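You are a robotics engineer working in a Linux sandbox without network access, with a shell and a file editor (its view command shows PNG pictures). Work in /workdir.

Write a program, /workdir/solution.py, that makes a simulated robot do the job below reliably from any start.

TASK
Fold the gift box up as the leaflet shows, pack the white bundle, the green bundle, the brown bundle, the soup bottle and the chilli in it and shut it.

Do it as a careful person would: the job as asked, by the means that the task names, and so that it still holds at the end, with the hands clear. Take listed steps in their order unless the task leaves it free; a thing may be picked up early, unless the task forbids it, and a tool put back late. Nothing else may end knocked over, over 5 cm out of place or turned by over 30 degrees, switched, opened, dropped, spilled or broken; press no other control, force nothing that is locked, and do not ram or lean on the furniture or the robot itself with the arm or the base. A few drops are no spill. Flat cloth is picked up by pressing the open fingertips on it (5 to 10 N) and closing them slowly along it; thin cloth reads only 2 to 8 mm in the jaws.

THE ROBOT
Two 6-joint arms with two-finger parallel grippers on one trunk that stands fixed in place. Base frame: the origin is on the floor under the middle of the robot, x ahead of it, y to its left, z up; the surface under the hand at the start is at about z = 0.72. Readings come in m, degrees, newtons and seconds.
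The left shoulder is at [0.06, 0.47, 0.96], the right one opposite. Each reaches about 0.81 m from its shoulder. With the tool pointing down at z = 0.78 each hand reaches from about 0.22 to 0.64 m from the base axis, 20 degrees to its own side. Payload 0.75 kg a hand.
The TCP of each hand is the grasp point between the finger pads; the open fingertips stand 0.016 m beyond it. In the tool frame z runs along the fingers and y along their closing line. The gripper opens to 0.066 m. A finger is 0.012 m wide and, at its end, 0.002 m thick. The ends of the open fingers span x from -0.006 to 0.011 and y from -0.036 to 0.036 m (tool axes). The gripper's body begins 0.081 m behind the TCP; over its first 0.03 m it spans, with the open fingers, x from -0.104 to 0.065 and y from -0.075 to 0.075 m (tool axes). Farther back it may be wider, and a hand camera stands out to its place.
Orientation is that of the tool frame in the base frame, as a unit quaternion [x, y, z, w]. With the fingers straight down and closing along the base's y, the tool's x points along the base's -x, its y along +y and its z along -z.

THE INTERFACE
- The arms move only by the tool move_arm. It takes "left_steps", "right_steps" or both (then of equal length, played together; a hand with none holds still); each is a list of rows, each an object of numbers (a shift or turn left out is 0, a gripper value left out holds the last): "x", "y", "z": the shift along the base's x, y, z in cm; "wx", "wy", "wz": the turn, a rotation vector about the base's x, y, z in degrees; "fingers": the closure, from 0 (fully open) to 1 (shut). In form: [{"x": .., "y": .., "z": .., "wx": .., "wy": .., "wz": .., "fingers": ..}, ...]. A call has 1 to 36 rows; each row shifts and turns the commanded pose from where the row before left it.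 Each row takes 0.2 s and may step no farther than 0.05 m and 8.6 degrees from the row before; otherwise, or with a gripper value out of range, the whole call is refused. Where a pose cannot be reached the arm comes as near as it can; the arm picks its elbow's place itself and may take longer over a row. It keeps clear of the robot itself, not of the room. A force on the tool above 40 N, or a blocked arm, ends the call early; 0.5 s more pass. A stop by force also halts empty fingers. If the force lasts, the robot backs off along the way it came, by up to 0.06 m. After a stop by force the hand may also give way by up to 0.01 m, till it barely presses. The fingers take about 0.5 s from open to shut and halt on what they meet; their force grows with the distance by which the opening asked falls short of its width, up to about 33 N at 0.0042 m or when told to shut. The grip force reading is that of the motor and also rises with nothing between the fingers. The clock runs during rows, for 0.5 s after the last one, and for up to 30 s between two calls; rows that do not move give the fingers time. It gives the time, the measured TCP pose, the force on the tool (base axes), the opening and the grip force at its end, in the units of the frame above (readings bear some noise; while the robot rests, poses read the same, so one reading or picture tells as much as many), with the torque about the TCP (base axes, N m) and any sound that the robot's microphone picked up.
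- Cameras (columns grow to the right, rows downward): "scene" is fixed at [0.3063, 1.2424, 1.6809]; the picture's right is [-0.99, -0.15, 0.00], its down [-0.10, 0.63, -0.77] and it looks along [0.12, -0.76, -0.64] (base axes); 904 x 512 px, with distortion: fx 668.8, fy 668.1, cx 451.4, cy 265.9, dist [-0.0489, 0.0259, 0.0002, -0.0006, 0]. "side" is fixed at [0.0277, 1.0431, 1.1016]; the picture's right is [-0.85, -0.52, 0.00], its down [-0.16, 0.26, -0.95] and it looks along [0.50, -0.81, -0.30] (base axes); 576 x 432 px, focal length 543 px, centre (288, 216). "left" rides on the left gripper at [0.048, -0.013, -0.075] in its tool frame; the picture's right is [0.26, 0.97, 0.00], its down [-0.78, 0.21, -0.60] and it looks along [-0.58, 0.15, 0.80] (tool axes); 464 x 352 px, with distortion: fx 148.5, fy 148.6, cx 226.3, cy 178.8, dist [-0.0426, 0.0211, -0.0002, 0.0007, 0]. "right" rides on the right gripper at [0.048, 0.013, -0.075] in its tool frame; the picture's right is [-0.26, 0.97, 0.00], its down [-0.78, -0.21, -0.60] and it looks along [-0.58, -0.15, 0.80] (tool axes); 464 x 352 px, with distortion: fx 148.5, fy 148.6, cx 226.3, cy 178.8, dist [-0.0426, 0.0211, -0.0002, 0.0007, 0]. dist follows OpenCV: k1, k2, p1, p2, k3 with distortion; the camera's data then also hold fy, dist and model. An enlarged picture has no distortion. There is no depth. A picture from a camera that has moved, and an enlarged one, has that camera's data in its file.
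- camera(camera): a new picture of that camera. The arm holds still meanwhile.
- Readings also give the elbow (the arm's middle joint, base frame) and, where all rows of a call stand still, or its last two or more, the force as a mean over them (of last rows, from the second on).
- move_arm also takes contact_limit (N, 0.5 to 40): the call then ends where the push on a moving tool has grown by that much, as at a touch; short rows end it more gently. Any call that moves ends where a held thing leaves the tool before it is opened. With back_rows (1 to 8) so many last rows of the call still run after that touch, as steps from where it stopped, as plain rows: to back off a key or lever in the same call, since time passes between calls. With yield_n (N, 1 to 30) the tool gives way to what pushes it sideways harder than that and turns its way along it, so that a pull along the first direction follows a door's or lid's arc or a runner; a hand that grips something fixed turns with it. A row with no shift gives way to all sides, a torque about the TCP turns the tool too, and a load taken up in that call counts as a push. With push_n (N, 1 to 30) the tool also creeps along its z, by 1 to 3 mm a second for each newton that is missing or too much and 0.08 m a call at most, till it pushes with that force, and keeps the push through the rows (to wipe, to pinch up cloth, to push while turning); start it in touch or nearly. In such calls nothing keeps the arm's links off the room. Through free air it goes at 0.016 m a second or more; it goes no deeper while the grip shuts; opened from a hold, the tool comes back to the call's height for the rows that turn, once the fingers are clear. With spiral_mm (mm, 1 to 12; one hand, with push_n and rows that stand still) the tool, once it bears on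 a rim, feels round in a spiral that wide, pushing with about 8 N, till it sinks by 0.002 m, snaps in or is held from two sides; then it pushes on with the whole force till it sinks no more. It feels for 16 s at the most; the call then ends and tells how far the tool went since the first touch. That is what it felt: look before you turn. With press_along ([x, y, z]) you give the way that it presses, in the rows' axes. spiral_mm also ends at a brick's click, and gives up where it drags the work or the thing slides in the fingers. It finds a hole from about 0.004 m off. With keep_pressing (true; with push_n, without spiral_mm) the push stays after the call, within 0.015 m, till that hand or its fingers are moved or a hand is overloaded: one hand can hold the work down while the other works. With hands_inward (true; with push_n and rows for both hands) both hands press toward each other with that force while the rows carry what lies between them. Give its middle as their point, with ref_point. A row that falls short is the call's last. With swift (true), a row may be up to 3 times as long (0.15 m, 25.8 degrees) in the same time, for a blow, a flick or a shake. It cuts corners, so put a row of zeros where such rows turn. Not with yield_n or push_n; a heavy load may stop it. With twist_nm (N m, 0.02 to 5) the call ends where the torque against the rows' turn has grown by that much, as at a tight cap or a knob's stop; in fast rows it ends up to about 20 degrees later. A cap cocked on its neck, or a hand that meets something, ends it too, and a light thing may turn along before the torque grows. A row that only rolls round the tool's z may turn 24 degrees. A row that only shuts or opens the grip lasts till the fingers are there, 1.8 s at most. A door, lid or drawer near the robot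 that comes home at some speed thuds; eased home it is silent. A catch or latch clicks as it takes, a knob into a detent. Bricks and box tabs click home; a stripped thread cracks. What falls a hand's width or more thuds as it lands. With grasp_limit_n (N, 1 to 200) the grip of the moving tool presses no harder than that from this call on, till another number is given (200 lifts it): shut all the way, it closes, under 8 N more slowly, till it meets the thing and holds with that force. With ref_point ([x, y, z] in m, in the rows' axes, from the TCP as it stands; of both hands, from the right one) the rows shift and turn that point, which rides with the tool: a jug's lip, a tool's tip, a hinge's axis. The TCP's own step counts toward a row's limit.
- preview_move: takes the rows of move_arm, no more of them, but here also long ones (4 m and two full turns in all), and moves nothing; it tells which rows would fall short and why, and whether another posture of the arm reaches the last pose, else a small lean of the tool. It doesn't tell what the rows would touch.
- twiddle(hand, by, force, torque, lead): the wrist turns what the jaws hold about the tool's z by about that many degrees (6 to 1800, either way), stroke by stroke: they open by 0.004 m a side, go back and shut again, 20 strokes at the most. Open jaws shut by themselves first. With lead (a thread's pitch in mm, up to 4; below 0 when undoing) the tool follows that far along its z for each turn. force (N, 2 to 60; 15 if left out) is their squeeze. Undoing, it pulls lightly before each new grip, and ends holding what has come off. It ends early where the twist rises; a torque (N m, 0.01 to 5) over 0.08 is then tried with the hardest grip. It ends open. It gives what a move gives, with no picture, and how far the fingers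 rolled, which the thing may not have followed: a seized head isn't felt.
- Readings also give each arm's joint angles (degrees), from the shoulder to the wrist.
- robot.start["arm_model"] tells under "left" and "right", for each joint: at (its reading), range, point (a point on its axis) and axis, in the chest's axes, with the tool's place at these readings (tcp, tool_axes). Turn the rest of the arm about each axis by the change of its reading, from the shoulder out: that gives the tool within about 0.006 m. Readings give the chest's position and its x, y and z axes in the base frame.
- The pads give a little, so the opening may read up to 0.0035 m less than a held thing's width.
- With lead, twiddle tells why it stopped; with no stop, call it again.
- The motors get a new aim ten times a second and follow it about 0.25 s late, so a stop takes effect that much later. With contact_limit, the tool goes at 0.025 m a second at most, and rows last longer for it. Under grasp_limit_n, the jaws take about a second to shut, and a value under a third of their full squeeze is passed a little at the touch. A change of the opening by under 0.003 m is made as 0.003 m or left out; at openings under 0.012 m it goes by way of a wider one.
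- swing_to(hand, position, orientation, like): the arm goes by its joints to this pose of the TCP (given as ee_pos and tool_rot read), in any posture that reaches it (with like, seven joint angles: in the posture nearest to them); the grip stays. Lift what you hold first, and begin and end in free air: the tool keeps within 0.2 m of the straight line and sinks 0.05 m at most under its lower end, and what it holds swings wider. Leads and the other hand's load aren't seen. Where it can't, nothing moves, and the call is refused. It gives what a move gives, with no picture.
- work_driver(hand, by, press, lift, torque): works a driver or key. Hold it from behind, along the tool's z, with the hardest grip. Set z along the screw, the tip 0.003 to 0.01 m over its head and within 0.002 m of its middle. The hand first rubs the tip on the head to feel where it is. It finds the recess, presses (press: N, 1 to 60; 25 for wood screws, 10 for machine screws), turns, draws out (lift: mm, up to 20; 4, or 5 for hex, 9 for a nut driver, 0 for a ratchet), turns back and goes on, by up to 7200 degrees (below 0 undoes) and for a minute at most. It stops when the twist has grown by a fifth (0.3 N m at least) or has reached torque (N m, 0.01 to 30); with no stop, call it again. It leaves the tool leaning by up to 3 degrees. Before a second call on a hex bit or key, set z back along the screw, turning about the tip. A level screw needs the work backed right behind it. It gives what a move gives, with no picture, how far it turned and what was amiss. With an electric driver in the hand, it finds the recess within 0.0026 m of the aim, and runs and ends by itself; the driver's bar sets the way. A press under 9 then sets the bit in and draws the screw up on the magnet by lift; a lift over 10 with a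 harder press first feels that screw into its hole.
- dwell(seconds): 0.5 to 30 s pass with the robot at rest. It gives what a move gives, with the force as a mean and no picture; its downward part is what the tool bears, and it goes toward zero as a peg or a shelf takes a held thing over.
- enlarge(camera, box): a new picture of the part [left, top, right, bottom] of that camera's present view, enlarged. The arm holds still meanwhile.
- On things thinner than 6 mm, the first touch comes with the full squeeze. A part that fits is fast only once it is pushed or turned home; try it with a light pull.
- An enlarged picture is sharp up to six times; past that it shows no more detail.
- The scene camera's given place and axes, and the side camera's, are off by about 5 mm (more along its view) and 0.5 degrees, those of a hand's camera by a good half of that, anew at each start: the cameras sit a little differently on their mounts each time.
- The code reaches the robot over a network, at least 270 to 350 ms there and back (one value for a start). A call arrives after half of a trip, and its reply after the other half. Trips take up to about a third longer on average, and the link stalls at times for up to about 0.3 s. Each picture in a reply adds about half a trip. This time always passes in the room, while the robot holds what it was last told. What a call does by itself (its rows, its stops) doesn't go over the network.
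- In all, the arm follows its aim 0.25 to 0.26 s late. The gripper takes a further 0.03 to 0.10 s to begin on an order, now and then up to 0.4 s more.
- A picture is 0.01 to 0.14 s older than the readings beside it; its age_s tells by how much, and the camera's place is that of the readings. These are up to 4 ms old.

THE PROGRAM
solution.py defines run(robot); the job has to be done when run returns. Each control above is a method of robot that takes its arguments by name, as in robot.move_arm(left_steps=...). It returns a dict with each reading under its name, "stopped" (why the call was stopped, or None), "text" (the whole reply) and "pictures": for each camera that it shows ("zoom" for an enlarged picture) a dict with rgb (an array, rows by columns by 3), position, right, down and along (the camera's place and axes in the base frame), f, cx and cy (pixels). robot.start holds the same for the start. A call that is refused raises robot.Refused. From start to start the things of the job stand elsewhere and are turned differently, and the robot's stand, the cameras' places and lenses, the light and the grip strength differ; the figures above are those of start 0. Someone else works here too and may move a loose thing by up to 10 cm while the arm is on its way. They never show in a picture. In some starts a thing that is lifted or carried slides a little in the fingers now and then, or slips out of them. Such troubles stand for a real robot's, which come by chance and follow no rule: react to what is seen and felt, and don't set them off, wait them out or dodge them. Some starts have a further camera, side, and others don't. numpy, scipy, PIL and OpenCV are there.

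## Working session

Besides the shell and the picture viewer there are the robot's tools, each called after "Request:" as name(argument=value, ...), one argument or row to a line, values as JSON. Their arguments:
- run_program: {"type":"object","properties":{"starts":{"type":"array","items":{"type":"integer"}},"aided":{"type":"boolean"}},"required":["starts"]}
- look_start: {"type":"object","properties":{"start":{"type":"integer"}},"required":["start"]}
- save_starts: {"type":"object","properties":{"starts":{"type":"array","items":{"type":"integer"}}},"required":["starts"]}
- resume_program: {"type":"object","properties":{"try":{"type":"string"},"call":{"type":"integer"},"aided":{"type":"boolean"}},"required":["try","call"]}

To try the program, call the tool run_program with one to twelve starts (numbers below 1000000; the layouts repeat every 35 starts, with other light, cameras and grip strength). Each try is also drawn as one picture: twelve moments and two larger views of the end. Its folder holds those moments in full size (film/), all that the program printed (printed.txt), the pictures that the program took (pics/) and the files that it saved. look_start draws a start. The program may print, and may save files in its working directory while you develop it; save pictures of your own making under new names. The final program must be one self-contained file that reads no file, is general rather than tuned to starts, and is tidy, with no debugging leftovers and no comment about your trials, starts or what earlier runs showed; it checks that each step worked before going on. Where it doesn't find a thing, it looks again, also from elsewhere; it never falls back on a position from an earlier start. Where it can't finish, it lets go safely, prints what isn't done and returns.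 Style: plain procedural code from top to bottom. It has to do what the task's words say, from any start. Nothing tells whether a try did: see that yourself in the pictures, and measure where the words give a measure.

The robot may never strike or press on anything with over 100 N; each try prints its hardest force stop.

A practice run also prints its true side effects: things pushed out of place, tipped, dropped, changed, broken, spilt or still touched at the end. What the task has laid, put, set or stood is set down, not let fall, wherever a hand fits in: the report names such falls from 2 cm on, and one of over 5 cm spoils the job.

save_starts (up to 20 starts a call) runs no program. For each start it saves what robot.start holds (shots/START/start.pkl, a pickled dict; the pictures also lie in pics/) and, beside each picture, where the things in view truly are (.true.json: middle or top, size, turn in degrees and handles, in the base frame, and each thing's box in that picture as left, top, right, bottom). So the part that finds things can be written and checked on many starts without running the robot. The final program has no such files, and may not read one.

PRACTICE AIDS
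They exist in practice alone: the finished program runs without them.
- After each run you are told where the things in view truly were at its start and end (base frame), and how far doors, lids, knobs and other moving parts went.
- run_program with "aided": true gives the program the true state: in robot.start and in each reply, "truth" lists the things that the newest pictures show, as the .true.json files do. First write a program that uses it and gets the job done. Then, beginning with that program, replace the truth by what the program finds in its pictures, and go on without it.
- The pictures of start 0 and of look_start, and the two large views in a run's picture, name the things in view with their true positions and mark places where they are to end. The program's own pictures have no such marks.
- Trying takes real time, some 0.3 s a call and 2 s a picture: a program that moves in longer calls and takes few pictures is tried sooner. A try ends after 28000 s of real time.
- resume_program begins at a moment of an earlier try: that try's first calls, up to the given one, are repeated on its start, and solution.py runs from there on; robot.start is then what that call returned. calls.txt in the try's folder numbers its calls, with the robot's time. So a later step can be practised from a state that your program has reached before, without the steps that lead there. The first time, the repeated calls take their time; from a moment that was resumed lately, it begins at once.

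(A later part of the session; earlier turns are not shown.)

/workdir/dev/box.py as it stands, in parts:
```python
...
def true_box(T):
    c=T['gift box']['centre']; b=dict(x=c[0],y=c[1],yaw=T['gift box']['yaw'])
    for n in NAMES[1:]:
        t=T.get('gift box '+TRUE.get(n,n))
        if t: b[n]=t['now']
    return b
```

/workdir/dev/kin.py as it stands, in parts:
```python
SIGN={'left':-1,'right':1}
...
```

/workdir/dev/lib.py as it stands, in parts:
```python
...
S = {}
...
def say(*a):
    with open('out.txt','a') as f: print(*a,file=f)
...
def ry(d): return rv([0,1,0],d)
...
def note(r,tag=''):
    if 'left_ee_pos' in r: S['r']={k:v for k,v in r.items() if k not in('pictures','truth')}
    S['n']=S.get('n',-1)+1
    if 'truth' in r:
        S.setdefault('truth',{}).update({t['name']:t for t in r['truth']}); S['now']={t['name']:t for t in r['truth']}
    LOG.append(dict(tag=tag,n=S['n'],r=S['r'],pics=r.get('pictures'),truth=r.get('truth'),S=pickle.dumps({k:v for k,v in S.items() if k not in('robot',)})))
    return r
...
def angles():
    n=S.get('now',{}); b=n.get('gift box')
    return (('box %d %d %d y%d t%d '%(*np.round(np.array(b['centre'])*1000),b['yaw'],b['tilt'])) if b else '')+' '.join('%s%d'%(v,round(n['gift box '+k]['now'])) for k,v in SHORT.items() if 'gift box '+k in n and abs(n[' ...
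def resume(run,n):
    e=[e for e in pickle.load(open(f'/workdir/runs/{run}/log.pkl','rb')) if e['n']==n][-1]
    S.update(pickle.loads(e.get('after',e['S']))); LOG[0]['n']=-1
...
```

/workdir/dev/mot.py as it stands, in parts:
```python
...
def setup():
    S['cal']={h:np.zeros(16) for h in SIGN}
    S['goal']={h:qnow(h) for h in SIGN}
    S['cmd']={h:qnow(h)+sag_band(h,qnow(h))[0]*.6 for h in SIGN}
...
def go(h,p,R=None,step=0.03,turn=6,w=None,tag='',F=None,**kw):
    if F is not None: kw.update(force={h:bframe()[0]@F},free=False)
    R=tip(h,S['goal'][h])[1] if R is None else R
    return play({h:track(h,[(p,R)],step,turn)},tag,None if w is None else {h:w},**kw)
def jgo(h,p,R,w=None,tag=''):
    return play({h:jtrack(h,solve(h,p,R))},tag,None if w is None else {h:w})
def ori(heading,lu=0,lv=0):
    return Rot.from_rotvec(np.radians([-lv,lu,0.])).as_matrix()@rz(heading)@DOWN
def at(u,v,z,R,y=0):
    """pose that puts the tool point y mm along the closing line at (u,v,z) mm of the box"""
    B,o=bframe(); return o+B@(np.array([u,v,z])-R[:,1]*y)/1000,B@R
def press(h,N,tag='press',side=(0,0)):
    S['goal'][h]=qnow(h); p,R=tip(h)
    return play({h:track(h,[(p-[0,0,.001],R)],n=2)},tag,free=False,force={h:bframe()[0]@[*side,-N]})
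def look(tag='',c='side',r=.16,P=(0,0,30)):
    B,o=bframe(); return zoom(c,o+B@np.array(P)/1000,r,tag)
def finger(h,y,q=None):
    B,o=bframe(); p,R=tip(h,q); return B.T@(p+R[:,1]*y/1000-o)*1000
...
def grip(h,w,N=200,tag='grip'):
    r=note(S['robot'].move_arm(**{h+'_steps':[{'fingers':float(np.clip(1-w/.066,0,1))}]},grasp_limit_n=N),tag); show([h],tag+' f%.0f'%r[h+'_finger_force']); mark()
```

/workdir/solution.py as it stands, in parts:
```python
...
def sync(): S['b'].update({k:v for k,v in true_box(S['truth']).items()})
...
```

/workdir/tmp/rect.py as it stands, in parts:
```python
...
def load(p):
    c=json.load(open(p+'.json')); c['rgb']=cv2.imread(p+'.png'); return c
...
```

Request:
run_program(
  starts=[9],
  aided=true,
)

```text
start 9: the program ran to its end; ended at 40 s after 20 calls; force stops 0; side effects: gift box is still touched; picture: runs/011_start9/film.png
truly, at the start (base frame, m): gift box middle [0.399, 0.111, 0.721], turned 15.0 degrees; white bundle middle [0.467, -0.145, 0.73], turned -7.0 degrees; gift box inside top [0.398, 0.113, 0.723], turned 15.0 degrees; green bundle middle [0.341, -0.219, 0.73], turned -3.0 degrees; brown bundle middle [0.313, -0.306, 0.73], turned 2.0 degrees; soup bottle middle [0.552, -0.236, 0.732], turned 88.0 degrees; chilli middle [0.517, -0.355, 0.733], turned 4.0 degrees; gift box left front ear middle [0.303, -0.026, 0.721], turned to -0.0 degrees (shut 90.0, open 0.0); gift box left side middle [0.275, 0.078, 0.721], turned to 0.0 degrees (shut 90.0, open 0.0); gift box front wall middle [0.427, 0.007, 0.721], turned to -0.0 degrees (shut 90.0, open 0.0); gift box wall top middle [0.435, -0.022, 0.721], turned to -0.0 degrees (shut 90.0, open 0.0); gift box inner wall middle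 [0.442, -0.05, 0.721], turned to -0.0 degrees (shut 90.0, open 0.0); gift box left back ear middle [0.247, 0.182, 0.721], turned to 0.0 degrees (shut 90.0, open 0.0); gift box back wall middle [0.37, 0.216, 0.721], turned to -0.0 degrees (shut 90.0, open 0.0); gift box right front ear middle [0.55, 0.041, 0.721], turned to -0.0 degrees (shut 90.0, open 0.0); gift box right side middle [0.522, 0.145, 0.721], turned to 0.0 degrees (shut 90.0, open 0.0)
truly, at the end (base frame, m): gift box middle [0.397, 0.111, 0.721], turned 14.0 degrees; white bundle middle [0.467, -0.145, 0.73], turned -7.0 degrees; gift box inside top [0.396, 0.112, 0.723], turned 14.0 degrees; green bundle middle [0.341, -0.219, 0.73], turned -3.0 degrees; brown bundle middle [0.313, -0.306, 0.73], turned 2.0 degrees; soup bottle middle [0.552, -0.236, 0.732], turned 88.0 degrees; chilli middle [0.517, -0.355, 0.733], turned 4.0 degrees; gift box right side middle [0.521, 0.142, 0.722], turned to 0.1 degrees (shut 90.0, open 0.0); gift box right front ear middle [0.547, 0.038, 0.722], turned to 0.1 degrees (shut 90.0, open 0.0); gift box right back ear middle [0.494, 0.246, 0.722], turned to 0.1 degrees (shut 90.0, open 0.0); gift box front wall middle [0.423, 0.006, 0.722], turned to 0.0 degrees (shut 90.0, open 0.0); gift box back wall middle [0.37, 0.216, 0.722], turned to 0.0 degrees (shut 90.0, open 0.0); gift box wall top middle [0.431, -0.023, 0.722], turned to -0.0 degrees (shut 90.0, open 0.0); gift box inner wall middle [0.438, -0.052, 0.722], turned to -0.0 degrees (shut 90.0, open 0.0); gift box right lid wing middle [0.458, 0.348, 0.722], turned to 0.0 degrees (shut 90.0, open 0.0); leaflet middle [0.743, 0.067, 0.853], turned -81.0 degrees
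truly, parts that move: gift box left front ear turns from 90 (shut) to 0 (open) degrees: -0 at the start, -0 to -0 on the way, -0 at the end; gift box left side turns from 90 (shut) to 0 (open) degrees: 0 at the start, 0 to 0 on the way, 0 at the end; gift box front wall turns from 90 (shut) to 0 (open) degrees: -0 at the start, -0 to 0.1 on the way, 0 at the end; gift box wall top turns from 90 (shut) to 0 (open) degrees: -0 at the start, -0 to -0 on the way, -0 at the end; gift box inner wall turns from 90 (shut) to 0 (open) degrees: -0 at the start, -0 to -0 on the way, -0 at the end; gift box left back ear turns from 90 (shut) to 0 (open) degrees: 0 at the start, 0 to 0 on the way, 0 at the end; gift box back wall turns from 90 (shut) to 0 (open) degrees: -0 at the start, -0 to -0 on the way, 0 at the end; gift box right front ear turns from 90 (shut) to 0 (open) degrees: -0 at the start, -0 to 0.1 on the way, 0.1 at the end
```

```bash
cd /workdir; dev/last
```

```text
/workdir/runs/011_start9
1  L(123 1 102.0) e(-1 1 3.1) F(0 -1 1) w66  box 399 111 721 y15 t0 
2  L(124 -1 29.6) e(0 -1 0.7) F(0 -1 2) w66  
3  L(125 0 11.2) e(1 0 0.3) F(-3 4 1) w66  
4  L(126 -1 3.4) e(2 -1 1.6) F(-3 4 3) w66  
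5 press L(127 -1 3.2) e(1 0 0.8) F(-7 6 30) w66  
z0 4.325990118283607 [159.52844763  -1.17075341   2.0835954 ]
7 grip f7 L(126 -2 3.2) e(0 -1 0.8) F(-2 4 30) w62  box 400 111 721 y15 t0 
9 a0 L(126 -2 4.8) e(1 -2 0.5) F(2 -3 18) w62  box 400 111 721 y15 t0 RS3
10 a3 L(125 -2 6.4) e(1 -2 0.4) F(3 -3 16) w62  box 400 111 721 y15 t0 RS7
12 a6 L(125 -1 8.1) e(1 -1 0.6) F(4 -3 17) w62  box 400 111 721 y15 t0 RS10
13 a9 L(125 -1 9.8) e(1 -1 0.6) F(3 -4 15) w61  box 400 111 721 y15 t0 RS13
15 a12 L(115 -1 9.1) e(-8 -1 -1.7) F(-3 -1 18) w40  box 401 111 721 y15 t0 
16 a15 L(109 -2 6.9) e(-15 -2 -5.4) F(-3 1 18) w15  box 406 112 721 y15 t0 
19 grip f0 L(118 -2 13.5) e(-5 -2 1.1) F(3 0 7) w65  box 397 111 721 y14 t0 
box 397 111 721 y14 t0 
```

View /workdir/tmp/m.png

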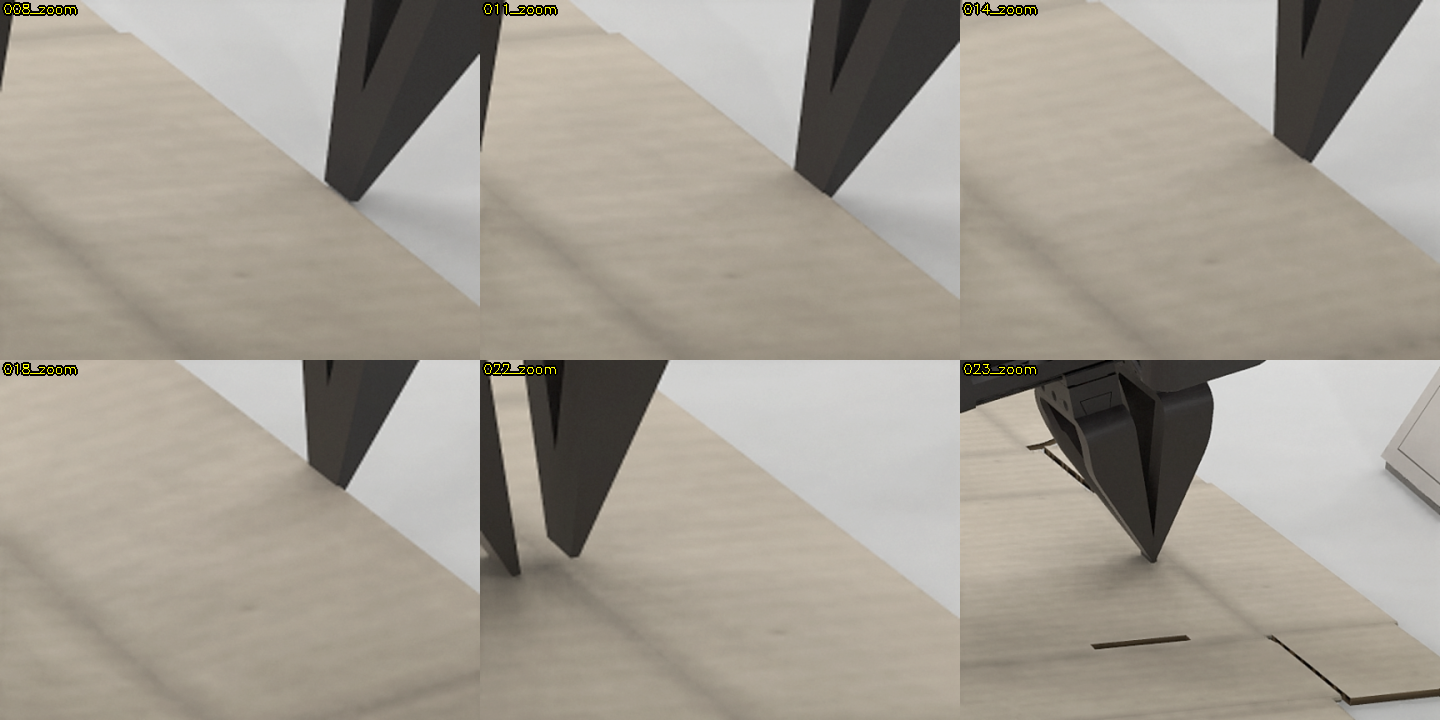

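```bash
cd /workdir/dev; cat > e6.py <<'E'
def main(robot):
    setup(); cals=pickle.load(open('/workdir/tmp/cals.pkl','rb')); S['cal']={h:cals[9,h] for h in SIGN}; S['b']=true_box(S['truth'])
    h='left'; R=ori(90,2,12); V=65
    jgo(h,*at(91,V,100,R,33)); go(h,*at(91,V,30,R,33),w=.066); go(h,*at(91,V,12,R,33),step=.01)
    go(h,*at(91,V,3,R,33),step=.002,free=False); S['cp'][h]=np.array([0,.033,0]); press(h,24); u0,V,z0=finger(h,33); say('z0',z0,finger(h,-33))
    g='right'; Q=ori(-90,15,-25)
    jgo(g,*at(175,-60,100,Q),w=0); go(g,*at(172,-60,30,Q)); go(g,*at(170,-60,5,Q),step=.01)
    grip(h,0,16); w=S['r'][h+'_gripper_width']*500
    for a in (0,6,12,16,20):
        go(h,*at(u0,V,z0,ry(-a)@ori(90,0,12),w),turn=2,F=[0,0,-30],tag=f'a{a}')
        if a==6: go(g,*at(153,-60,5,Q),step=.005)
        if a>6: go(g,*at(153-(a-6)*.9,-60,5,Q),step=.005)
        if S['r'][h+'_gripper_width']<.04: break
    look(P=(128,0,10),r=.1,c='scene')
    for a in (24,28,32,36,40):
        go(h,*at(u0,V,z0,ry(-a)@ori(90,0,12),w),turn=2,F=[0,0,-30],tag=f'a{a}')
        if S['r'][h+'_gripper_width']<.04: break
    look(P=(128,0,10),r=.1)
    go(g,*at(170,-60,5,Q),step=.005,free=False)
    grip(h,.066); note(robot.dwell(seconds=3)); say(angles())
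E
./mk e6.py
```

```text
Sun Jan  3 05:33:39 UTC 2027
```

Request:
run_program(
  starts=[9],
  aided=true,
)

```text
start 9: the program crashed; ended at 15 s after 5 calls; force stops 0; side effects: gift box is still touched; picture: runs/012_start9/film.png
truly, at the start (base frame, m): gift box middle [0.399, 0.111, 0.721], turned 15.0 degrees; white bundle middle [0.467, -0.145, 0.73], turned -7.0 degrees; gift box inside top [0.398, 0.113, 0.723], turned 15.0 degrees; green bundle middle [0.341, -0.219, 0.73], turned -3.0 degrees; brown bundle middle [0.313, -0.306, 0.73], turned 2.0 degrees; soup bottle middle [0.552, -0.236, 0.732], turned 88.0 degrees; chilli middle [0.517, -0.355, 0.733], turned 4.0 degrees; gift box left front ear middle [0.303, -0.026, 0.721], turned to -0.0 degrees (shut 90.0, open 0.0); gift box left side middle [0.275, 0.078, 0.721], turned to 0.0 degrees (shut 90.0, open 0.0); gift box front wall middle [0.427, 0.007, 0.721], turned to -0.0 degrees (shut 90.0, open 0.0); gift box wall top middle [0.435, -0.022, 0.721], turned to -0.0 degrees (shut 90.0, open 0.0); gift box inner wall middle [0.442, -0.05, 0.721], turned to -0.0 degrees (shut 90.0, open 0.0); gift box left back ear middle [0.247, 0.182, 0.721], turned to 0.0 degrees (shut 90.0, open 0.0); gift box back wall middle [0.37, 0.216, 0.721], turned to -0.0 degrees (shut 90.0, open 0.0); gift box right front ear middle [0.55, 0.041, 0.721], turned to -0.0 degrees (shut 90.0, open 0.0); gift box right side middle [0.522, 0.145, 0.721], turned to 0.0 degrees (shut 90.0, open 0.0)
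truly, at the end (base frame, m): gift box middle [0.399, 0.111, 0.721], turned 15.0 degrees; white bundle middle [0.467, -0.145, 0.73], turned -7.0 degrees; gift box inside top [0.398, 0.113, 0.723], turned 15.0 degrees; green bundle middle [0.341, -0.219, 0.73], turned -3.0 degrees; brown bundle middle [0.313, -0.306, 0.73], turned 2.0 degrees; soup bottle middle [0.552, -0.236, 0.732], turned 88.0 degrees; chilli middle [0.517, -0.355, 0.733], turned 4.0 degrees; gift box right back ear middle [0.494, 0.248, 0.721], turned to 0.0 degrees (shut 90.0, open 0.0); gift box right side middle [0.523, 0.144, 0.721], turned to 0.0 degrees (shut 90.0, open 0.0); gift box back wall middle [0.371, 0.216, 0.721], turned to 0.0 degrees (shut 90.0, open 0.0); gift box right lid wing middle [0.456, 0.349, 0.722], turned to 0.0 degrees (shut 90.0, open 0.0); gift box right front ear middle [0.551, 0.041, 0.722], turned to 0.0 degrees (shut 90.0, open 0.0); gift box lid middle [0.344, 0.315, 0.722], turned to -0.0 degrees (shut 90.0, open 0.0); gift box front wall middle [0.427, 0.007, 0.722], turned to 0.0 degrees (shut 90.0, open 0.0); gift box wall top middle [0.435, -0.022, 0.722], turned to -0.0 degrees (shut 90.0, open 0.0); gift box left back ear middle [0.247, 0.182, 0.722], turned to 0.0 degrees (shut 90.0, open 0.0)
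truly, parts that move: gift box left front ear turns from 90 (shut) to 0 (open) degrees: -0 at the start, -0 to -0 on the way, -0 at the end; gift box left side turns from 90 (shut) to 0 (open) degrees: 0 at the start, 0 to 0 on the way, 0 at the end; gift box front wall turns from 90 (shut) to 0 (open) degrees: -0 at the start, -0 to -0 on the way, 0 at the end; gift box wall top turns from 90 (shut) to 0 (open) degrees: -0 at the start, -0 to -0 on the way, -0 at the end; gift box inner wall turns from 90 (shut) to 0 (open) degrees: -0 at the start, -0 to -0 on the way, -0 at the end; gift box left back ear turns from 90 (shut) to 0 (open) degrees: 0 at the start, 0 to 0 on the way, 0 at the end; gift box back wall turns from 90 (shut) to 0 (open) degrees: -0 at the start, -0 to -0 on the way, 0 at the end; gift box right front ear turns from 90 (shut) to 0 (open) degrees: -0 at the start, -0 to -0 on the way, 0 at the end
Traceback (most recent call last):
  File "solution.py", line 51, in run
    try: main(robot)
         ~~~~^^^^^^^
  File "solution.py", line 265, in main
    jgo(g,*at(175,-60,100,Q),w=0); go(g,*at(172,-60,30,Q)); go(g,*at(170,-60,5,Q),step=.01)
    ~~~^^^^^^^^^^^^^^^^^^^^^^^^^^
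  File "solution.py", line 243, in jgo
    return play({h:jtrack(h,solve(h,p,R))},tag,None if w is None else {h:w})
                   ~~~~~~^^^^^^^^^^^^^^^^
  File "solution.py", line 199, in jtrack
    q0=S['goal'][h]; n=int(np.ceil(max(1,np.degrees(np.abs(q-q0)@[1.6,1.6,1.2,.5,.5,.5])/5,np.degrees(np.abs(q-q0).max())/5)))
                                                           ~^~~
TypeError: unsupported operand type(s) for -: 'NoneType' and 'float'
```

```bash
cd /workdir; dev/last
```

```text
/workdir/runs/012_start9
1  L(124 65 102.5) e(0 1 3.7) F(0 -1 1) w66  box 399 111 721 y15 t0 
2  L(125 65 29.9) e(1 0 1.0) F(-1 0 2) w66  
3  L(125 64 11.6) e(1 -1 0.7) F(-1 2 1) w66  
4  L(123 63 4.8) e(-1 -2 3.0) F(-2 3 5) w66  
5 press L(124 63 4.7) e(1 0 0.8) F(-4 3 28) w66  
z0 5.6266495828023455 [157.19927336  62.36886207   3.67822789]
                   ~~~~~~^^^^^^^^^^^^^^^^
  File "solution.py", line 199, in jtrack
    q0=S['goal'][h]; n=int(np.ceil(max(1,np.degrees(np.abs(q-q0)@[1.6,1.6,1.2,.5,.5,.5])/5,np.degrees(np.abs(q-q0).max())/5)))
                                                           ~^~~
TypeError: unsupported operand type(s) for -: 'NoneType' and 'float'
```

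View /workdir/tmp/m.png

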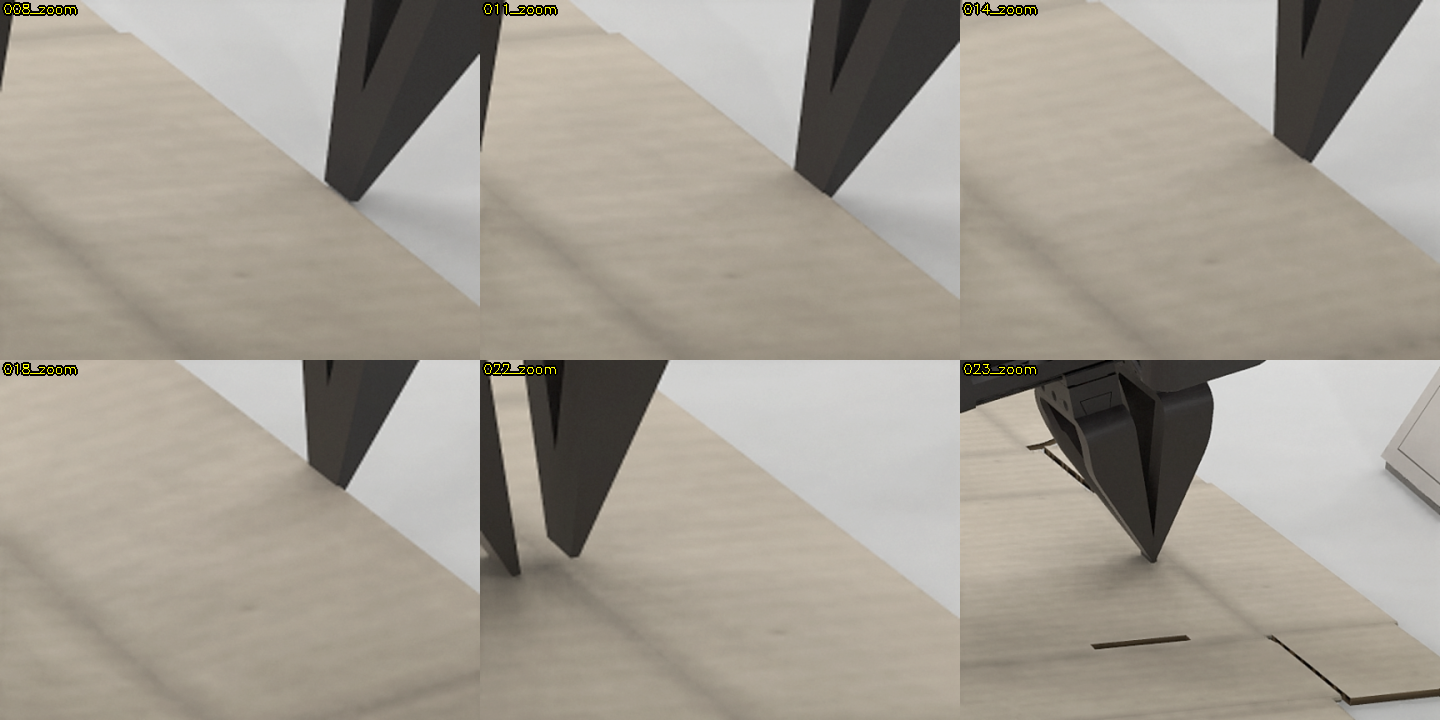

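```bash
cd /workdir/dev; cat > dry.py <<'E'
import sys,pickle,json,runpy,os,numpy as np
from scipy.spatial.transform import Rotation as Rot
os.chdir('/workdir/tmp'); open('out.txt','w').close()
G={}; exec(open('/workdir/solution.py').read(),G)
s=int(sys.argv[1])
class Dry:
    def __init__(z):
        if len(sys.argv)>2:
            e=[e for e in pickle.load(open(f'/workdir/runs/{sys.argv[2]}/log.pkl','rb')) if e['n']==int(sys.argv[3])][-1]
            z.start=dict(e['r'],pictures={},truth=e['truth'] or [])
        else:
            z.start=pickle.load(open(f'/workdir/shots/{s}/start.pkl','rb'))
            d=json.load(open(f'/workdir/shots/{s}/pics/000_scene.true.json')); z.start['truth']=d if isinstance(d,list) else d['things']
        z.r={k:v for k,v in z.start.items() if k not in('pictures','truth')}; z.r['text']='t:'; z.r['stopped']=None
        z.pics=pickle.load(open(f'/workdir/shots/{s}/start.pkl','rb'))['pictures']
    def move_arm(z,**k):
        for h in('left','right'):
            q=G['S']['goal'][h]; z.r[h+'_ee_pos']=G['fk'](h,q)[0]; z.r[h+'_joint angles']=np.insert(np.degrees(q),2,0)
            for row in k.get(h+'_steps',[]):
                if 'fingers' in row: z.r[h+'_gripper_width']=.066*(1-row['fingers']) if 'grasp_limit_n' not in k else .06
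                assert np.linalg.norm([row.get(a,0) for a in 'xyz'])<5 and np.linalg.norm([row.get('w'+a,0) for a in 'xyz'])<8.6,row
        z.r['t']+=1+.2*max(len(k.get(h+'_steps',[])) for h in('left','right'))
        return dict(z.r)
    def dwell(z,**k): return dict(z.r)
    swing_to=move_arm
    def camera(z,camera): return dict(pictures={camera:z.pics[camera]})
    def enlarge(z,camera,box): return dict(pictures={'zoom':z.pics[camera]})
G['S']['dry']=True; r=Dry(); G['run'](r); print('dry ok, t=%.0f'%r.r['t'])
E
cat > e6.py <<'E'
def trial(N,P,lean,angs):
    h='left'; R=ori(-90,lean,0); sync(); say('trial',N,P,lean)
    go(h,*at(91,0,30,R,-33),w=.066); go(h,*at(91,0,12,R,-33),step=.01)
    go(h,*at(91,0,3,R,-33),step=.002,free=False); S['cp'][h]=np.array([0,-.033,0]); press(h,P); u0,V,z0=finger(h,-33); say('z0',z0,finger(h,33))
    grip(h,0,N); w=S['r'][h+'_gripper_width']*500
    for a in angs:
        go(h,*at(u0,V,z0,ori(-90,-a,0),-w),turn=2,F=[0,0,-P-8],tag=f'a{a}')
        if S['r'][h+'_gripper_width']<.04: break
    look(P=(128,0,10),r=.07)
    go(h,*at(u0,V,z0,ori(-90,-a,0),-w),F=[0,0,-5]); grip(h,.066); go(h,*at(u0,V,z0+40,ori(-90,-a,0),-w),F=[0,0,0]); look(P=(128,0,10),r=.07)
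    go(h,*at(91,0,70,R,-33))
def main(robot):
    setup(); cals=pickle.load(open('/workdir/tmp/cals.pkl','rb')); S['cal']={h:cals[9,h] for h in SIGN}; S['b']=true_box(S['truth'])
    jgo('left',*at(91,0,100,ori(-90),-33))
    trial(14,24,2,(6,12,18,24,30,36,42))
    trial(22,26,2,(12,18,24,30,36,42))
E
./mk e6.py; python3 dry.py 9
```

```text
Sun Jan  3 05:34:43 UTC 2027
dry ok, t=65
```

Request:
run_program(
  starts=[9],
  aided=true,
)

```text
start 9: the program ran to its end; ended at 71 s after 33 calls; force stops 0; side effects: none; picture: runs/013_start9/film.png
truly, at the start (base frame, m): gift box middle [0.399, 0.111, 0.721], turned 15.0 degrees; white bundle middle [0.467, -0.145, 0.73], turned -7.0 degrees; gift box inside top [0.398, 0.113, 0.723], turned 15.0 degrees; green bundle middle [0.341, -0.219, 0.73], turned -3.0 degrees; brown bundle middle [0.313, -0.306, 0.73], turned 2.0 degrees; soup bottle middle [0.552, -0.236, 0.732], turned 88.0 degrees; chilli middle [0.517, -0.355, 0.733], turned 4.0 degrees; gift box left front ear middle [0.303, -0.026, 0.721], turned to -0.0 degrees (shut 90.0, open 0.0); gift box left side middle [0.275, 0.078, 0.721], turned to 0.0 degrees (shut 90.0, open 0.0); gift box front wall middle [0.427, 0.007, 0.721], turned to -0.0 degrees (shut 90.0, open 0.0); gift box wall top middle [0.435, -0.022, 0.721], turned to -0.0 degrees (shut 90.0, open 0.0); gift box inner wall middle [0.442, -0.05, 0.721], turned to -0.0 degrees (shut 90.0, open 0.0); gift box left back ear middle [0.247, 0.182, 0.721], turned to 0.0 degrees (shut 90.0, open 0.0); gift box back wall middle [0.37, 0.216, 0.721], turned to -0.0 degrees (shut 90.0, open 0.0); gift box right front ear middle [0.55, 0.041, 0.721], turned to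 -0.0 degrees (shut 90.0, open 0.0); gift box right side middle [0.522, 0.145, 0.721], turned to 0.0 degrees (shut 90.0, open 0.0)
truly, at the end (base frame, m): gift box middle [0.389, 0.109, 0.722], turned 15.0 degrees; white bundle middle [0.467, -0.145, 0.73], turned -7.0 degrees; gift box inside top [0.388, 0.111, 0.723], turned 15.0 degrees; green bundle middle [0.341, -0.219, 0.73], turned -3.0 degrees; brown bundle middle [0.313, -0.306, 0.73], turned 2.0 degrees; soup bottle middle [0.552, -0.236, 0.732], turned 88.0 degrees; chilli middle [0.517, -0.355, 0.733], turned 4.0 degrees; gift box right side middle [0.511, 0.141, 0.732], turned to 22.7 degrees (shut 90.0, open 0.0); gift box right front ear middle [0.538, 0.037, 0.732], turned to 0.0 degrees (shut 90.0, open 0.0); gift box right back ear middle [0.483, 0.245, 0.732], turned to 0.0 degrees (shut 90.0, open 0.0); gift box front wall middle [0.416, 0.004, 0.722], turned to 0.0 degrees (shut 90.0, open 0.0); gift box back wall middle [0.361, 0.214, 0.722], turned to -0.0 degrees (shut 90.0, open 0.0); gift box wall top middle [0.424, -0.024, 0.722], turned to -0.0 degrees (shut 90.0, open 0.0); gift box inner wall middle [0.431, -0.053, 0.722], turned to -0.0 degrees (shut 90.0, open 0.0); leaflet middle [0.743, 0.067, 0.853], turned -81.0 degrees; gift box right lid wing middle [0.448, 0.347, 0.722], turned to 0.0 degrees (shut 90.0, open 0.0)
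truly, parts that move: gift box left front ear turns from 90 (shut) to 0 (open) degrees: -0 at the start, -0 to -0 on the way, -0 at the end; gift box left side turns from 90 (shut) to 0 (open) degrees: 0 at the start, 0 to 0 on the way, 0 at the end; gift box front wall turns from 90 (shut) to 0 (open) degrees: -0 at the start, -0 to 0.1 on the way, 0 at the end; gift box wall top turns from 90 (shut) to 0 (open) degrees: -0 at the start, -0 to -0 on the way, -0 at the end; gift box inner wall turns from 90 (shut) to 0 (open) degrees: -0 at the start, -0 to -0 on the way, -0 at the end; gift box left back ear turns from 90 (shut) to 0 (open) degrees: 0 at the start, 0 to 0 on the way, 0 at the end; gift box back wall turns from 90 (shut) to 0 (open) degrees: -0 at the start, -0 to -0 on the way, -0 at the end; gift box right front ear turns from 90 (shut) to 0 (open) degrees: -0 at the start, -0 to -0 on the way, 0 at the end
```

```bash
cd /workdir; dev/last 4 360
```

```text
/workdir/runs/013_start9
1  L(124 1 102.3) e(0 1 2.3) F(0 -1 1) w66  box 399 111 721 y15 t0 
trial 14 24 2
2  L(124 -1 30.1) e(0 -1 1.2) F(-5 4 2) w66  
3  L(125 -1 12.3) e(1 -1 1.5) F(-2 3 1) w66  
4  L(126 -1 3.6) e(2 -1 1.8) F(-2 3 2) w66  
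5 press L(126 -2 3.4) e(0 0 0.8) F(-6 8 29) w66  
z0 4.4081933788545635 [158.9167009   -1.63593596   2.43355902]
6 grip f12 L(125 -2 3.2) e(0 0 0.6) F(-5 4 32) w62  box 400 111 721 y15 t0 
7 a6 L(124 -2 8.1) e(0 0 0.5) F(3 -3 26) w62  box 400 111 721 y15 t0 RS10
8 a12 L(124 -1 11.3) e(0 0 0.4) F(5 -5 24) w61  box 400 111 721 y15 t0 RS17
9 a18 L(115 -1 11.2) e(-8 0 -2.8) F(-3 1 26) w41  box 401 111 721 y15 t0 RS3
10 a24 L(102 -1 5.0) e(-19 1 -12.1) F(-5 0 19) w0  box 408 112 721 y16 t0 RS3
12  L(109 2 6.2) e(-12 3 -10.9) F(0 0 -2) w0  box 410 113 722 y16 t0 RS3
13 grip f0 L(122 0 19.3) e(0 1 2.2) F(2 -1 2) w66  box 399 110 721 y15 t0 RS3
14  L(120 -2 56.9) e(-1 -1 -0.2) F(0 -1 -1) w66  box 397 111 722 y15 t0 RS3
16  L(125 1 69.4) e(1 1 0.6) F(-4 4 0) w66  
trial 22 26 2
17  L(123 -1 28.8) e(-1 -1 -0.1) F(0 -1 0) w66  
18  L(123 -1 11.1) e(0 -1 0.3) F(-4 4 2) w66  
19  L(124 -1 3.3) e(0 -1 1.5) F(-3 3 2) w66  box 397 111 721 y15 t0 RS3
20 press L(125 -2 3.2) e(1 -1 0.9) F(-3 5 32) w66  box 398 111 721 y15 t0 RS3
z0 4.288490716650606 [158.00769826  -1.7552844    2.15494846]
21 grip f19 L(125 -2 3.1) e(1 -1 0.8) F(-3 4 33) w64  box 398 110 721 y15 t0 RS3
22 a12 L(127 -1 10.4) e(4 1 -0.5) F(5 -6 23) w50  box 395 110 721 y15 t0 RS17
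23 a18 L(126 0 13.5) e(3 1 -0.6) F(8 -9 20) w50  box 395 110 721 y15 t0 RS23
24 a24 L(124 0 16.2) e(3 1 -1.0) F(7 -8 20) w49  box 394 110 721 y15 t0 RS29
25 a30 L(123 0 18.5) e(3 2 -1.7) F(6 -7 22) w49  box 394 110 721 y15 t0 RS35
26 a36 L(121 0 20.7) e(3 2 -2.4) F(5 -4 24) w49  box 394 110 721 y15 t0 RS41
27 a42 L(119 0 22.4) e(4 2 -3.2) F(1 4 33) w49  box 394 110 721 y15 t0 RS46
29  L(120 1 27.1) e(4 2 1.5) F(2 1 13) w39  box 393 110 721 y15 t0 RS48
30 grip f0 L(121 1 29.6) e(6 2 4.0) F(-1 0 0) w66  box 391 109 721 y15 t0 RS23
31  L(115 -2 64.3) e(-1 0 -1.3) F(2 -3 -2) w66  box 389 109 722 y15 t0 RS23
33  L(125 0 69.5) e(1 0 0.7) F(-4 4 1) w66  
```

```bash
cd /workdir/dev; cat > e7.py <<'E'
def main(robot):
    resume('013_start9',33); sync(); h='left'; S['cp'][h]=np.array([0,.033,0])
    RL=ori(-90,15,3); RR=ori(90,0,-22)
    go(h,*at(170,0,70,RL,33))
    jgo('right',*at(-60,-10,100,RR)); go('right',*at(-60,-10,50,RR)); go('right',*at(-60,-10,12,RR),step=.01)
    go('right',*at(-60,-10,3,RR),step=.002,free=False); press('right',20); sync()
    go(h,*at(162,0,5,RL,33),step=.01)
    for u,z in ((145,6),(135,10),(125,15),(115,20),(150,22),(103,25),(150,25),(90,30),(130,30),(75,30),(120,33),(70,20),(110,40)):
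        go(h,*at(u,0,z,RL,33),step=.005,free=False,tag=f'u{u} z{z}')
        if u in(125,103,75): look(P=(100,0,30),r=.1)
    note(robot.dwell(seconds=10)); say(angles()); look()
E
./mk e7.py; python3 dry.py 9 013_start9 33
```

```text
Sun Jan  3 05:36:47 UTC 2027Traceback (most recent call last):
  File "/workdir/dev/dry.py", line 28, in <module>
    G['S']['dry']=True; r=Dry(); G['run'](r); print('dry ok, t=%.0f'%r.r['t'])
                                 ~~~~~~~~^^^
  File "<string>", line 51, in run
  File "<string>", line 265, in main
  File "<string>", line 241, in go
  File "<string>", line 194, in track
Bad: left cannot reach [0.51463212 0.1428958  0.73353711] [ 31.  69.  36.  12.  85. -46.]
```

Request:
resume_program(
  try="013_start9",
  call=33,
  aided=true,
)

```text
start 9: the program crashed; ended at 93 s after 7 calls; force stops 0; side effects: gift box is still touched; picture: runs/014_start9/film.png
truly, at the start (base frame, m): gift box middle [0.399, 0.111, 0.721], turned 15.0 degrees; white bundle middle [0.467, -0.145, 0.73], turned -7.0 degrees; gift box inside top [0.398, 0.113, 0.723], turned 15.0 degrees; green bundle middle [0.341, -0.219, 0.73], turned -3.0 degrees; brown bundle middle [0.313, -0.306, 0.73], turned 2.0 degrees; soup bottle middle [0.552, -0.236, 0.732], turned 88.0 degrees; chilli middle [0.517, -0.355, 0.733], turned 4.0 degrees; gift box left front ear middle [0.303, -0.026, 0.721], turned to -0.0 degrees (shut 90.0, open 0.0); gift box left side middle [0.275, 0.078, 0.721], turned to 0.0 degrees (shut 90.0, open 0.0); gift box front wall middle [0.427, 0.007, 0.721], turned to -0.0 degrees (shut 90.0, open 0.0); gift box wall top middle [0.435, -0.022, 0.721], turned to -0.0 degrees (shut 90.0, open 0.0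); gift box inner wall middle [0.442, -0.05, 0.721], turned to -0.0 degrees (shut 90.0, open 0.0); gift box left back ear middle [0.247, 0.182, 0.721], turned to 0.0 degrees (shut 90.0, open 0.0); gift box back wall middle [0.37, 0.216, 0.721], turned to -0.0 degrees (shut 90.0, open 0.0); gift box right front ear middle [0.55, 0.041, 0.721], turned to -0.0 degrees (shut 90.0, open 0.0); gift box right side middle [0.522, 0.145, 0.721], turned to 0.0 degrees (shut 90.0, open 0.0)
truly, at the end (base frame, m): gift box middle [0.389, 0.11, 0.721], turned 15.0 degrees; white bundle middle [0.467, -0.145, 0.73], turned -7.0 degrees; gift box inside top [0.388, 0.111, 0.723], turned 15.0 degrees; green bundle middle [0.341, -0.219, 0.73], turned -3.0 degrees; brown bundle middle [0.313, -0.306, 0.73], turned 2.0 degrees; soup bottle middle [0.552, -0.236, 0.732], turned 88.0 degrees; chilli middle [0.517, -0.355, 0.733], turned 4.0 degrees; gift box left side middle [0.265, 0.077, 0.722], turned to 0.0 degrees (shut 90.0, open 0.0); gift box right side middle [0.511, 0.142, 0.732], turned to 22.7 degrees (shut 90.0, open 0.0); gift box front wall middle [0.416, 0.005, 0.722], turned to 0.0 degrees (shut 90.0, open 0.0); gift box left front ear middle [0.292, -0.027, 0.722], turned to 0.1 degrees (shut 90.0, open 0.0); gift box right back ear middle [0.483, 0.246, 0.732], turned to 0.0 degrees (shut 90.0, open 0.0); gift box back wall middle [0.361, 0.214, 0.721], turned to 0.0 degrees (shut 90.0, open 0.0); gift box right front ear middle [0.538, 0.038, 0.732], turned to 0.0 degrees (shut 90.0, open 0.0); gift box left back ear middle [0.238, 0.181, 0.722], turned to 0.0 degrees (shut 90.0, open 0.0); gift box wall top middle [0.424, -0.024, 0.722], turned to -0.0 degrees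 (shut 90.0, open 0.0)
truly, parts that move: gift box left front ear turns from 90 (shut) to 0 (open) degrees: -0 at the start, -0 to 0.1 on the way, 0.1 at the end; gift box left side turns from 90 (shut) to 0 (open) degrees: 0 at the start, 0 to 0 on the way, 0 at the end; gift box front wall turns from 90 (shut) to 0 (open) degrees: -0 at the start, -0 to 0.1 on the way, 0 at the end; gift box wall top turns from 90 (shut) to 0 (open) degrees: -0 at the start, -0 to -0 on the way, -0 at the end; gift box inner wall turns from 90 (shut) to 0 (open) degrees: -0 at the start, -0 to -0 on the way, -0 at the end; gift box left back ear turns from 90 (shut) to 0 (open) degrees: 0 at the start, 0 to 0 on the way, 0 at the end; gift box back wall turns from 90 (shut) to 0 (open) degrees: -0 at the start, -0 to -0 on the way, 0 at the end; gift box right front ear turns from 90 (shut) to 0 (open) degrees: -0 at the start, -0 to -0 on the way, 0 at the end
Traceback (most recent call last):
  File "solution.py", line 51, in run
    try: main(robot)
         ~~~~^^^^^^^
  File "solution.py", line 265, in main
    go(h,*at(162,0,5,RL,33),step=.01)
    ~~^^^^^^^^^^^^^^^^^^^^^^^^^^^^^^^
  File "solution.py", line 241, in go
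    return play({h:track(h,[(p,R)],step,turn)},tag,None if w is None else {h:w},**kw)
                   ~~~~~^^^^^^^^^^^^^^^^^^^^^
  File "solution.py", line 194, in track
    if j is None or (j<LIM[:,0]+.03).any() or (j>LIM[:,1]-.03).any() or abs(j[4])<.12: raise Bad(f'{h} cannot reach {p+(q-p)*t} {None if j is None else np.degrees(j).round()}')
                                                                                       ^^^^^^^^^^^^^^^^^^^^^^^^^^^^^^^^^^^^^^^^^^^^^^^^^^^^^^^^^^^^^^^^^^^^^^^^^^^^^^^^^^^^^^^^^
<run_path>.Bad: left cannot reach [0.51463212 0.1438958  0.73353711] [ 31.  68.  36.  12.  85. -46.]
```

```bash
cd /workdir; dev/last 4 360
```

```text
/workdir/runs/014_start9
34  L(138 0 78.9) e(0 0 0.3) F(-6 4 1) w66  
36  R(-60 -9 101.6) e(0 1 1.6) F(-4 -3 0) w66  
37  R(-60 -10 50.5) e(0 0 0.5) F(1 0 1) w66  
38  R(-59 -10 11.7) e(1 0 -0.3) F(-3 -5 0) w66  
39  R(-59 -10 5.2) e(1 0 2.2) F(-5 -3 5) w66  box 389 109 721 y15 t0 RS23
40 press R(-59 -9 4.9) e(0 0 0.7) F(-1 -2 20) w66  box 389 110 721 y15 t0 RS23
                   ~~~~~^^^^^^^^^^^^^^^^^^^^^
  File "solution.py", line 194, in track
    if j is None or (j<LIM[:,0]+.03).any() or (j>LIM[:,1]-.03).any() or abs(j[4])<.12: raise Bad(f'{h} cannot reach {p+(q-p)*t} {None if j is None else np.degrees(j).round()}')
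                                                                                       ^^^^^^^^^^^^^^^^^^^^^^^^^^^^^^^^^^^^^^^^^^^^^^^^^^^^^^^^^^^^^^^^^^^^^^^^^^^^^^^^^^^^^^^^^
<run_path>.Bad: left cannot reach [0.51463212 0.1438958  0.73353711] [ 31.  68.  36.  12.  85. -46.]
```

```bash
cd /workdir/dev; sed -i 's/RL=ori(-90,15,3)/RL=ori(-90,8,5)/' e7.py; sed -i 's/    try: main(robot)/    try: main(robot)\n    except Exception:\n        import traceback; say(traceback.format_exc(limit=-3)[-700:])\n        if S.get("dry"): raise/' lib.py; ./mk e7.py; python3 dry.py 9 013_start9 33; python3 -c "
import pickle;s=pickle.load(open('/workdir/shots/9/start.pkl','rb'));print([j['range'] for j in s['arm_model']['left']['joints']] if 'joints' in s['arm_model']['left'] else s['arm_model']['left'])"
```

```text
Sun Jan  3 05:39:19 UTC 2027
dry ok, t=132
{'at': [63.19, 34.86, 0.01, 41.12, 0.03, 105.41, 62.93], 'range': [[-175.0, 175.0], [-104.0, 70.0], [0.0, 0.0], [2.0, 178.0], [-175.0, 175.0], [-105.0, 126.0], [-175.0, 175.0]], 'point': [[0.06, 0.47, -0.0481], [0.06, 0.47, 0.0], [0.06, 0.47, 0.0], [0.1594, 0.2733, 0.2121], [0.2469, 0.1002, 0.2606], [0.2906, 0.0136, 0.2848], [0.2895, 0.0158, 0.1801]], 'axis': [[0.0, 0.0, -1.0], [0.8925, 0.451, 0.0], [0.0, 0.0, 0.0], [0.8925, 0.451, 0.0], [-0.4376, 0.8659, -0.2423], [0.8926, 0.4509, -0.0004], [0.0113, -0.0215, 0.9997]], 'slides': [False, False, False, False, False, False, False], 'tcp': [0.2885, 0.0179, 0.0851], 'tool_axes': [[-0.9999, 0.0038, 0.0106], [0.004, 0.9998, 0.0214], [-0.0105, 0.0215, -0.9997]]}
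```

Request:
resume_program(
  try="013_start9",
  call=33,
  aided=true,
)

```text
start 9: the program ran to its end; ended at 143 s after 26 calls; force stops 0; side effects: gift box is still touched; gift box right side is still touched; picture: runs/015_start9/film.png
truly, at the start (base frame, m): gift box middle [0.399, 0.111, 0.721], turned 15.0 degrees; white bundle middle [0.467, -0.145, 0.73], turned -7.0 degrees; gift box inside top [0.398, 0.113, 0.723], turned 15.0 degrees; green bundle middle [0.341, -0.219, 0.73], turned -3.0 degrees; brown bundle middle [0.313, -0.306, 0.73], turned 2.0 degrees; soup bottle middle [0.552, -0.236, 0.732], turned 88.0 degrees; chilli middle [0.517, -0.355, 0.733], turned 4.0 degrees; gift box left front ear middle [0.303, -0.026, 0.721], turned to -0.0 degrees (shut 90.0, open 0.0); gift box left side middle [0.275, 0.078, 0.721], turned to 0.0 degrees (shut 90.0, open 0.0); gift box front wall middle [0.427, 0.007, 0.721], turned to -0.0 degrees (shut 90.0, open 0.0); gift box wall top middle [0.435, -0.022, 0.721], turned to -0.0 degrees (shut 90.0, open 0.0); gift box inner wall middle [0.442, -0.05, 0.721], turned to -0.0 degrees (shut 90.0, open 0.0); gift box left back ear middle [0.247, 0.182, 0.721], turned to 0.0 degrees (shut 90.0, open 0.0); gift box back wall middle [0.37, 0.216, 0.721], turned to -0.0 degrees (shut 90.0, open 0.0); gift box right front ear middle [0.55, 0.041, 0.721], turned to -0.0 degrees (shut 90.0, open 0.0); gift box right side middle [0.522, 0.145, 0.721], turned to 0.0 degrees (shut 90.0, open 0.0)
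truly, at the end (base frame, m): gift box middle [0.388, 0.109, 0.721], turned 15.0 degrees; white bundle middle [0.467, -0.145, 0.73], turned -7.0 degrees; gift box inside top [0.387, 0.111, 0.723], turned 15.0 degrees; green bundle middle [0.341, -0.219, 0.73], turned -3.0 degrees; brown bundle middle [0.313, -0.306, 0.73], turned 2.0 degrees; soup bottle middle [0.552, -0.236, 0.732], turned 88.0 degrees; chilli middle [0.517, -0.355, 0.733], turned 4.0 degrees; gift box right side middle [0.491, 0.137, 0.748], turned to 78.2 degrees (shut 90.0, open 0.0); gift box left side middle [0.264, 0.076, 0.721], turned to 0.0 degrees (shut 90.0, open 0.0); gift box front wall middle [0.416, 0.005, 0.722], turned to 0.0 degrees (shut 90.0, open 0.0); gift box right front ear middle [0.519, 0.033, 0.747], turned to 0.0 degrees (shut 90.0, open 0.0); gift box right back ear middle [0.463, 0.241, 0.747], turned to 0.0 degrees (shut 90.0, open 0.0); gift box left front ear middle [0.292, -0.028, 0.722], turned to 0.1 degrees (shut 90.0, open 0.0); gift box back wall middle [0.36, 0.214, 0.721], turned to 0.0 degrees (shut 90.0, open 0.0); gift box left back ear middle [0.236, 0.18, 0.722], turned to 0.0 degrees (shut 90.0, open 0.0); gift box wall top middle [0.423, -0.024, 0.722], turned to -0.0 degrees (shut 90.0, open 0.0)
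truly, parts that move: gift box left front ear turns from 90 (shut) to 0 (open) degrees: -0 at the start, -0 to 0.1 on the way, 0.1 at the end; gift box left side turns from 90 (shut) to 0 (open) degrees: 0 at the start, 0 to 0 on the way, 0 at the end; gift box front wall turns from 90 (shut) to 0 (open) degrees: -0 at the start, -0 to -0 on the way, 0 at the end; gift box wall top turns from 90 (shut) to 0 (open) degrees: -0 at the start, -0 to -0 on the way, -0 at the end; gift box inner wall turns from 90 (shut) to 0 (open) degrees: -0 at the start, -0 to -0 on the way, -0 at the end; gift box left back ear turns from 90 (shut) to 0 (open) degrees: 0 at the start, 0 to 0 on the way, 0 at the end; gift box back wall turns from 90 (shut) to 0 (open) degrees: -0 at the start, -0 to -0 on the way, 0 at the end; gift box right front ear turns from 90 (shut) to 0 (open) degrees: -0 at the start, -0 to -0 on the way, 0 at the end
```

```bash
cd /workdir; dev/last 4 360
```

```text
/workdir/runs/015_start9
34  L(138 2 74.4) e(1 2 -0.2) F(-5 4 1) w66  
36  R(-59 -9 102.5) e(1 1 2.5) F(-3 -3 1) w66  
37  R(-62 -11 47.5) e(-2 -1 -2.5) F(0 -1 1) w66  
38  R(-59 -9 13.4) e(1 1 1.4) F(-4 -4 1) w66  
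39  R(-59 -9 5.4) e(1 1 2.4) F(-5 -3 3) w66  box 389 109 721 y15 t0 RS23
40 press R(-59 -9 4.9) e(0 0 0.5) F(2 1 19) w66  
41  L(126 0 8.2) e(-3 0 -1.4) F(-1 2 2) w66  
42 u145 z6 L(115 -1 11.9) e(3 -1 1.3) F(5 -4 -2) w66  box 389 109 721 y15 t0 RS24
43 u135 z10 L(111 0 19.0) e(8 0 4.4) F(6 -5 -2) w66  box 389 109 721 y15 t0 RS34
44 u125 z15 L(105 1 25.3) e(13 1 5.7) F(8 -5 -2) w66  box 388 109 721 y15 t0 RS43
46 u115 z20 L(97 2 31.3) e(15 2 6.7) F(9 -4 0) w66  box 388 109 721 y15 t0 RS54
47 u150 z22 L(118 -1 26.7) e(1 -2 0.1) F(-4 4 1) w66  box 388 109 721 y15 t0 RS26
48 u103 z25 L(88 5 36.4) e(18 5 6.8) F(8 -4 1) w66  box 388 109 721 y15 t0 RS65
50 u150 z25 L(117 -1 29.9) e(0 -1 0.3) F(-3 2 1) w66  box 388 109 721 y15 t0 RS33
51 u90 z30 L(74 4 40.0) e(16 4 5.4) F(8 -4 0) w66  box 388 109 721 y15 t0 RS84
52 u130 z30 L(99 0 34.6) e(1 0 0.0) F(-3 4 -0) w66  box 388 109 721 y15 t0 RS53
53 u75 z30 L(56 3 38.1) e(14 3 3.5) F(7 -5 -2) w66  box 388 109 721 y15 t0 RS114
55 u120 z33 L(88 0 37.8) e(1 0 0.2) F(-3 2 1) w66  box 388 109 721 y15 t0 RS66
56 u70 z20 L(52 2 31.1) e(15 2 6.5) F(7 -5 1) w66  box 388 109 721 y15 t0 RS126
57 u110 z40 L(79 0 45.0) e(1 0 0.4) F(-2 4 1) w66  box 388 109 721 y15 t0 RS78
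box 388 109 721 y15 t0 RS78
```

```bash
cd /workdir/dev; tail -3 ../runs/015_start9/calls.txt | cut -c1-150; cat > e7.py <<'E'
def main(robot):
    resume('015_start9',59); sync(); h='left'
    RL=ori(-90,8,5); RR=ori(90,0,-22)
    for u,z in ((140,40),(70,20),(62,12),(140,40),(70,20),(58,0),(140,40),(70,20),(58,-8),(140,40)):
        if u==140: go(h,*at(90,0,35,RL,33),step=.01,free=False)
        go(h,*at(u,0,z,RL,33),step=.008,free=False,tag=f'u{u} z{z}')
        if z<5: look(P=(70,0,30),r=.1)
    go(h,*at(70,0,20,RL,33),step=.008,free=False); go(h,*at(62,0,5,RL,33),step=.008,F=[0,0,-15]); look(P=(70,0,30),r=.1)
    note(robot.dwell(seconds=10)); say(angles())
    go(h,*at(90,0,35,RL,33),step=.01,F=[0,0,0]);go(h,*at(140,0,40,RL,33),step=.01)
    note(robot.dwell(seconds=20)); say(angles()); look()
E
./mk e7.py; python3 dry.py 9 015_start9 59
```

```text
57 131.6 s move_arm
58 142.5 s dwell
59 142.8 s enlarge
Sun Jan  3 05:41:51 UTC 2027
dry ok, t=186
```

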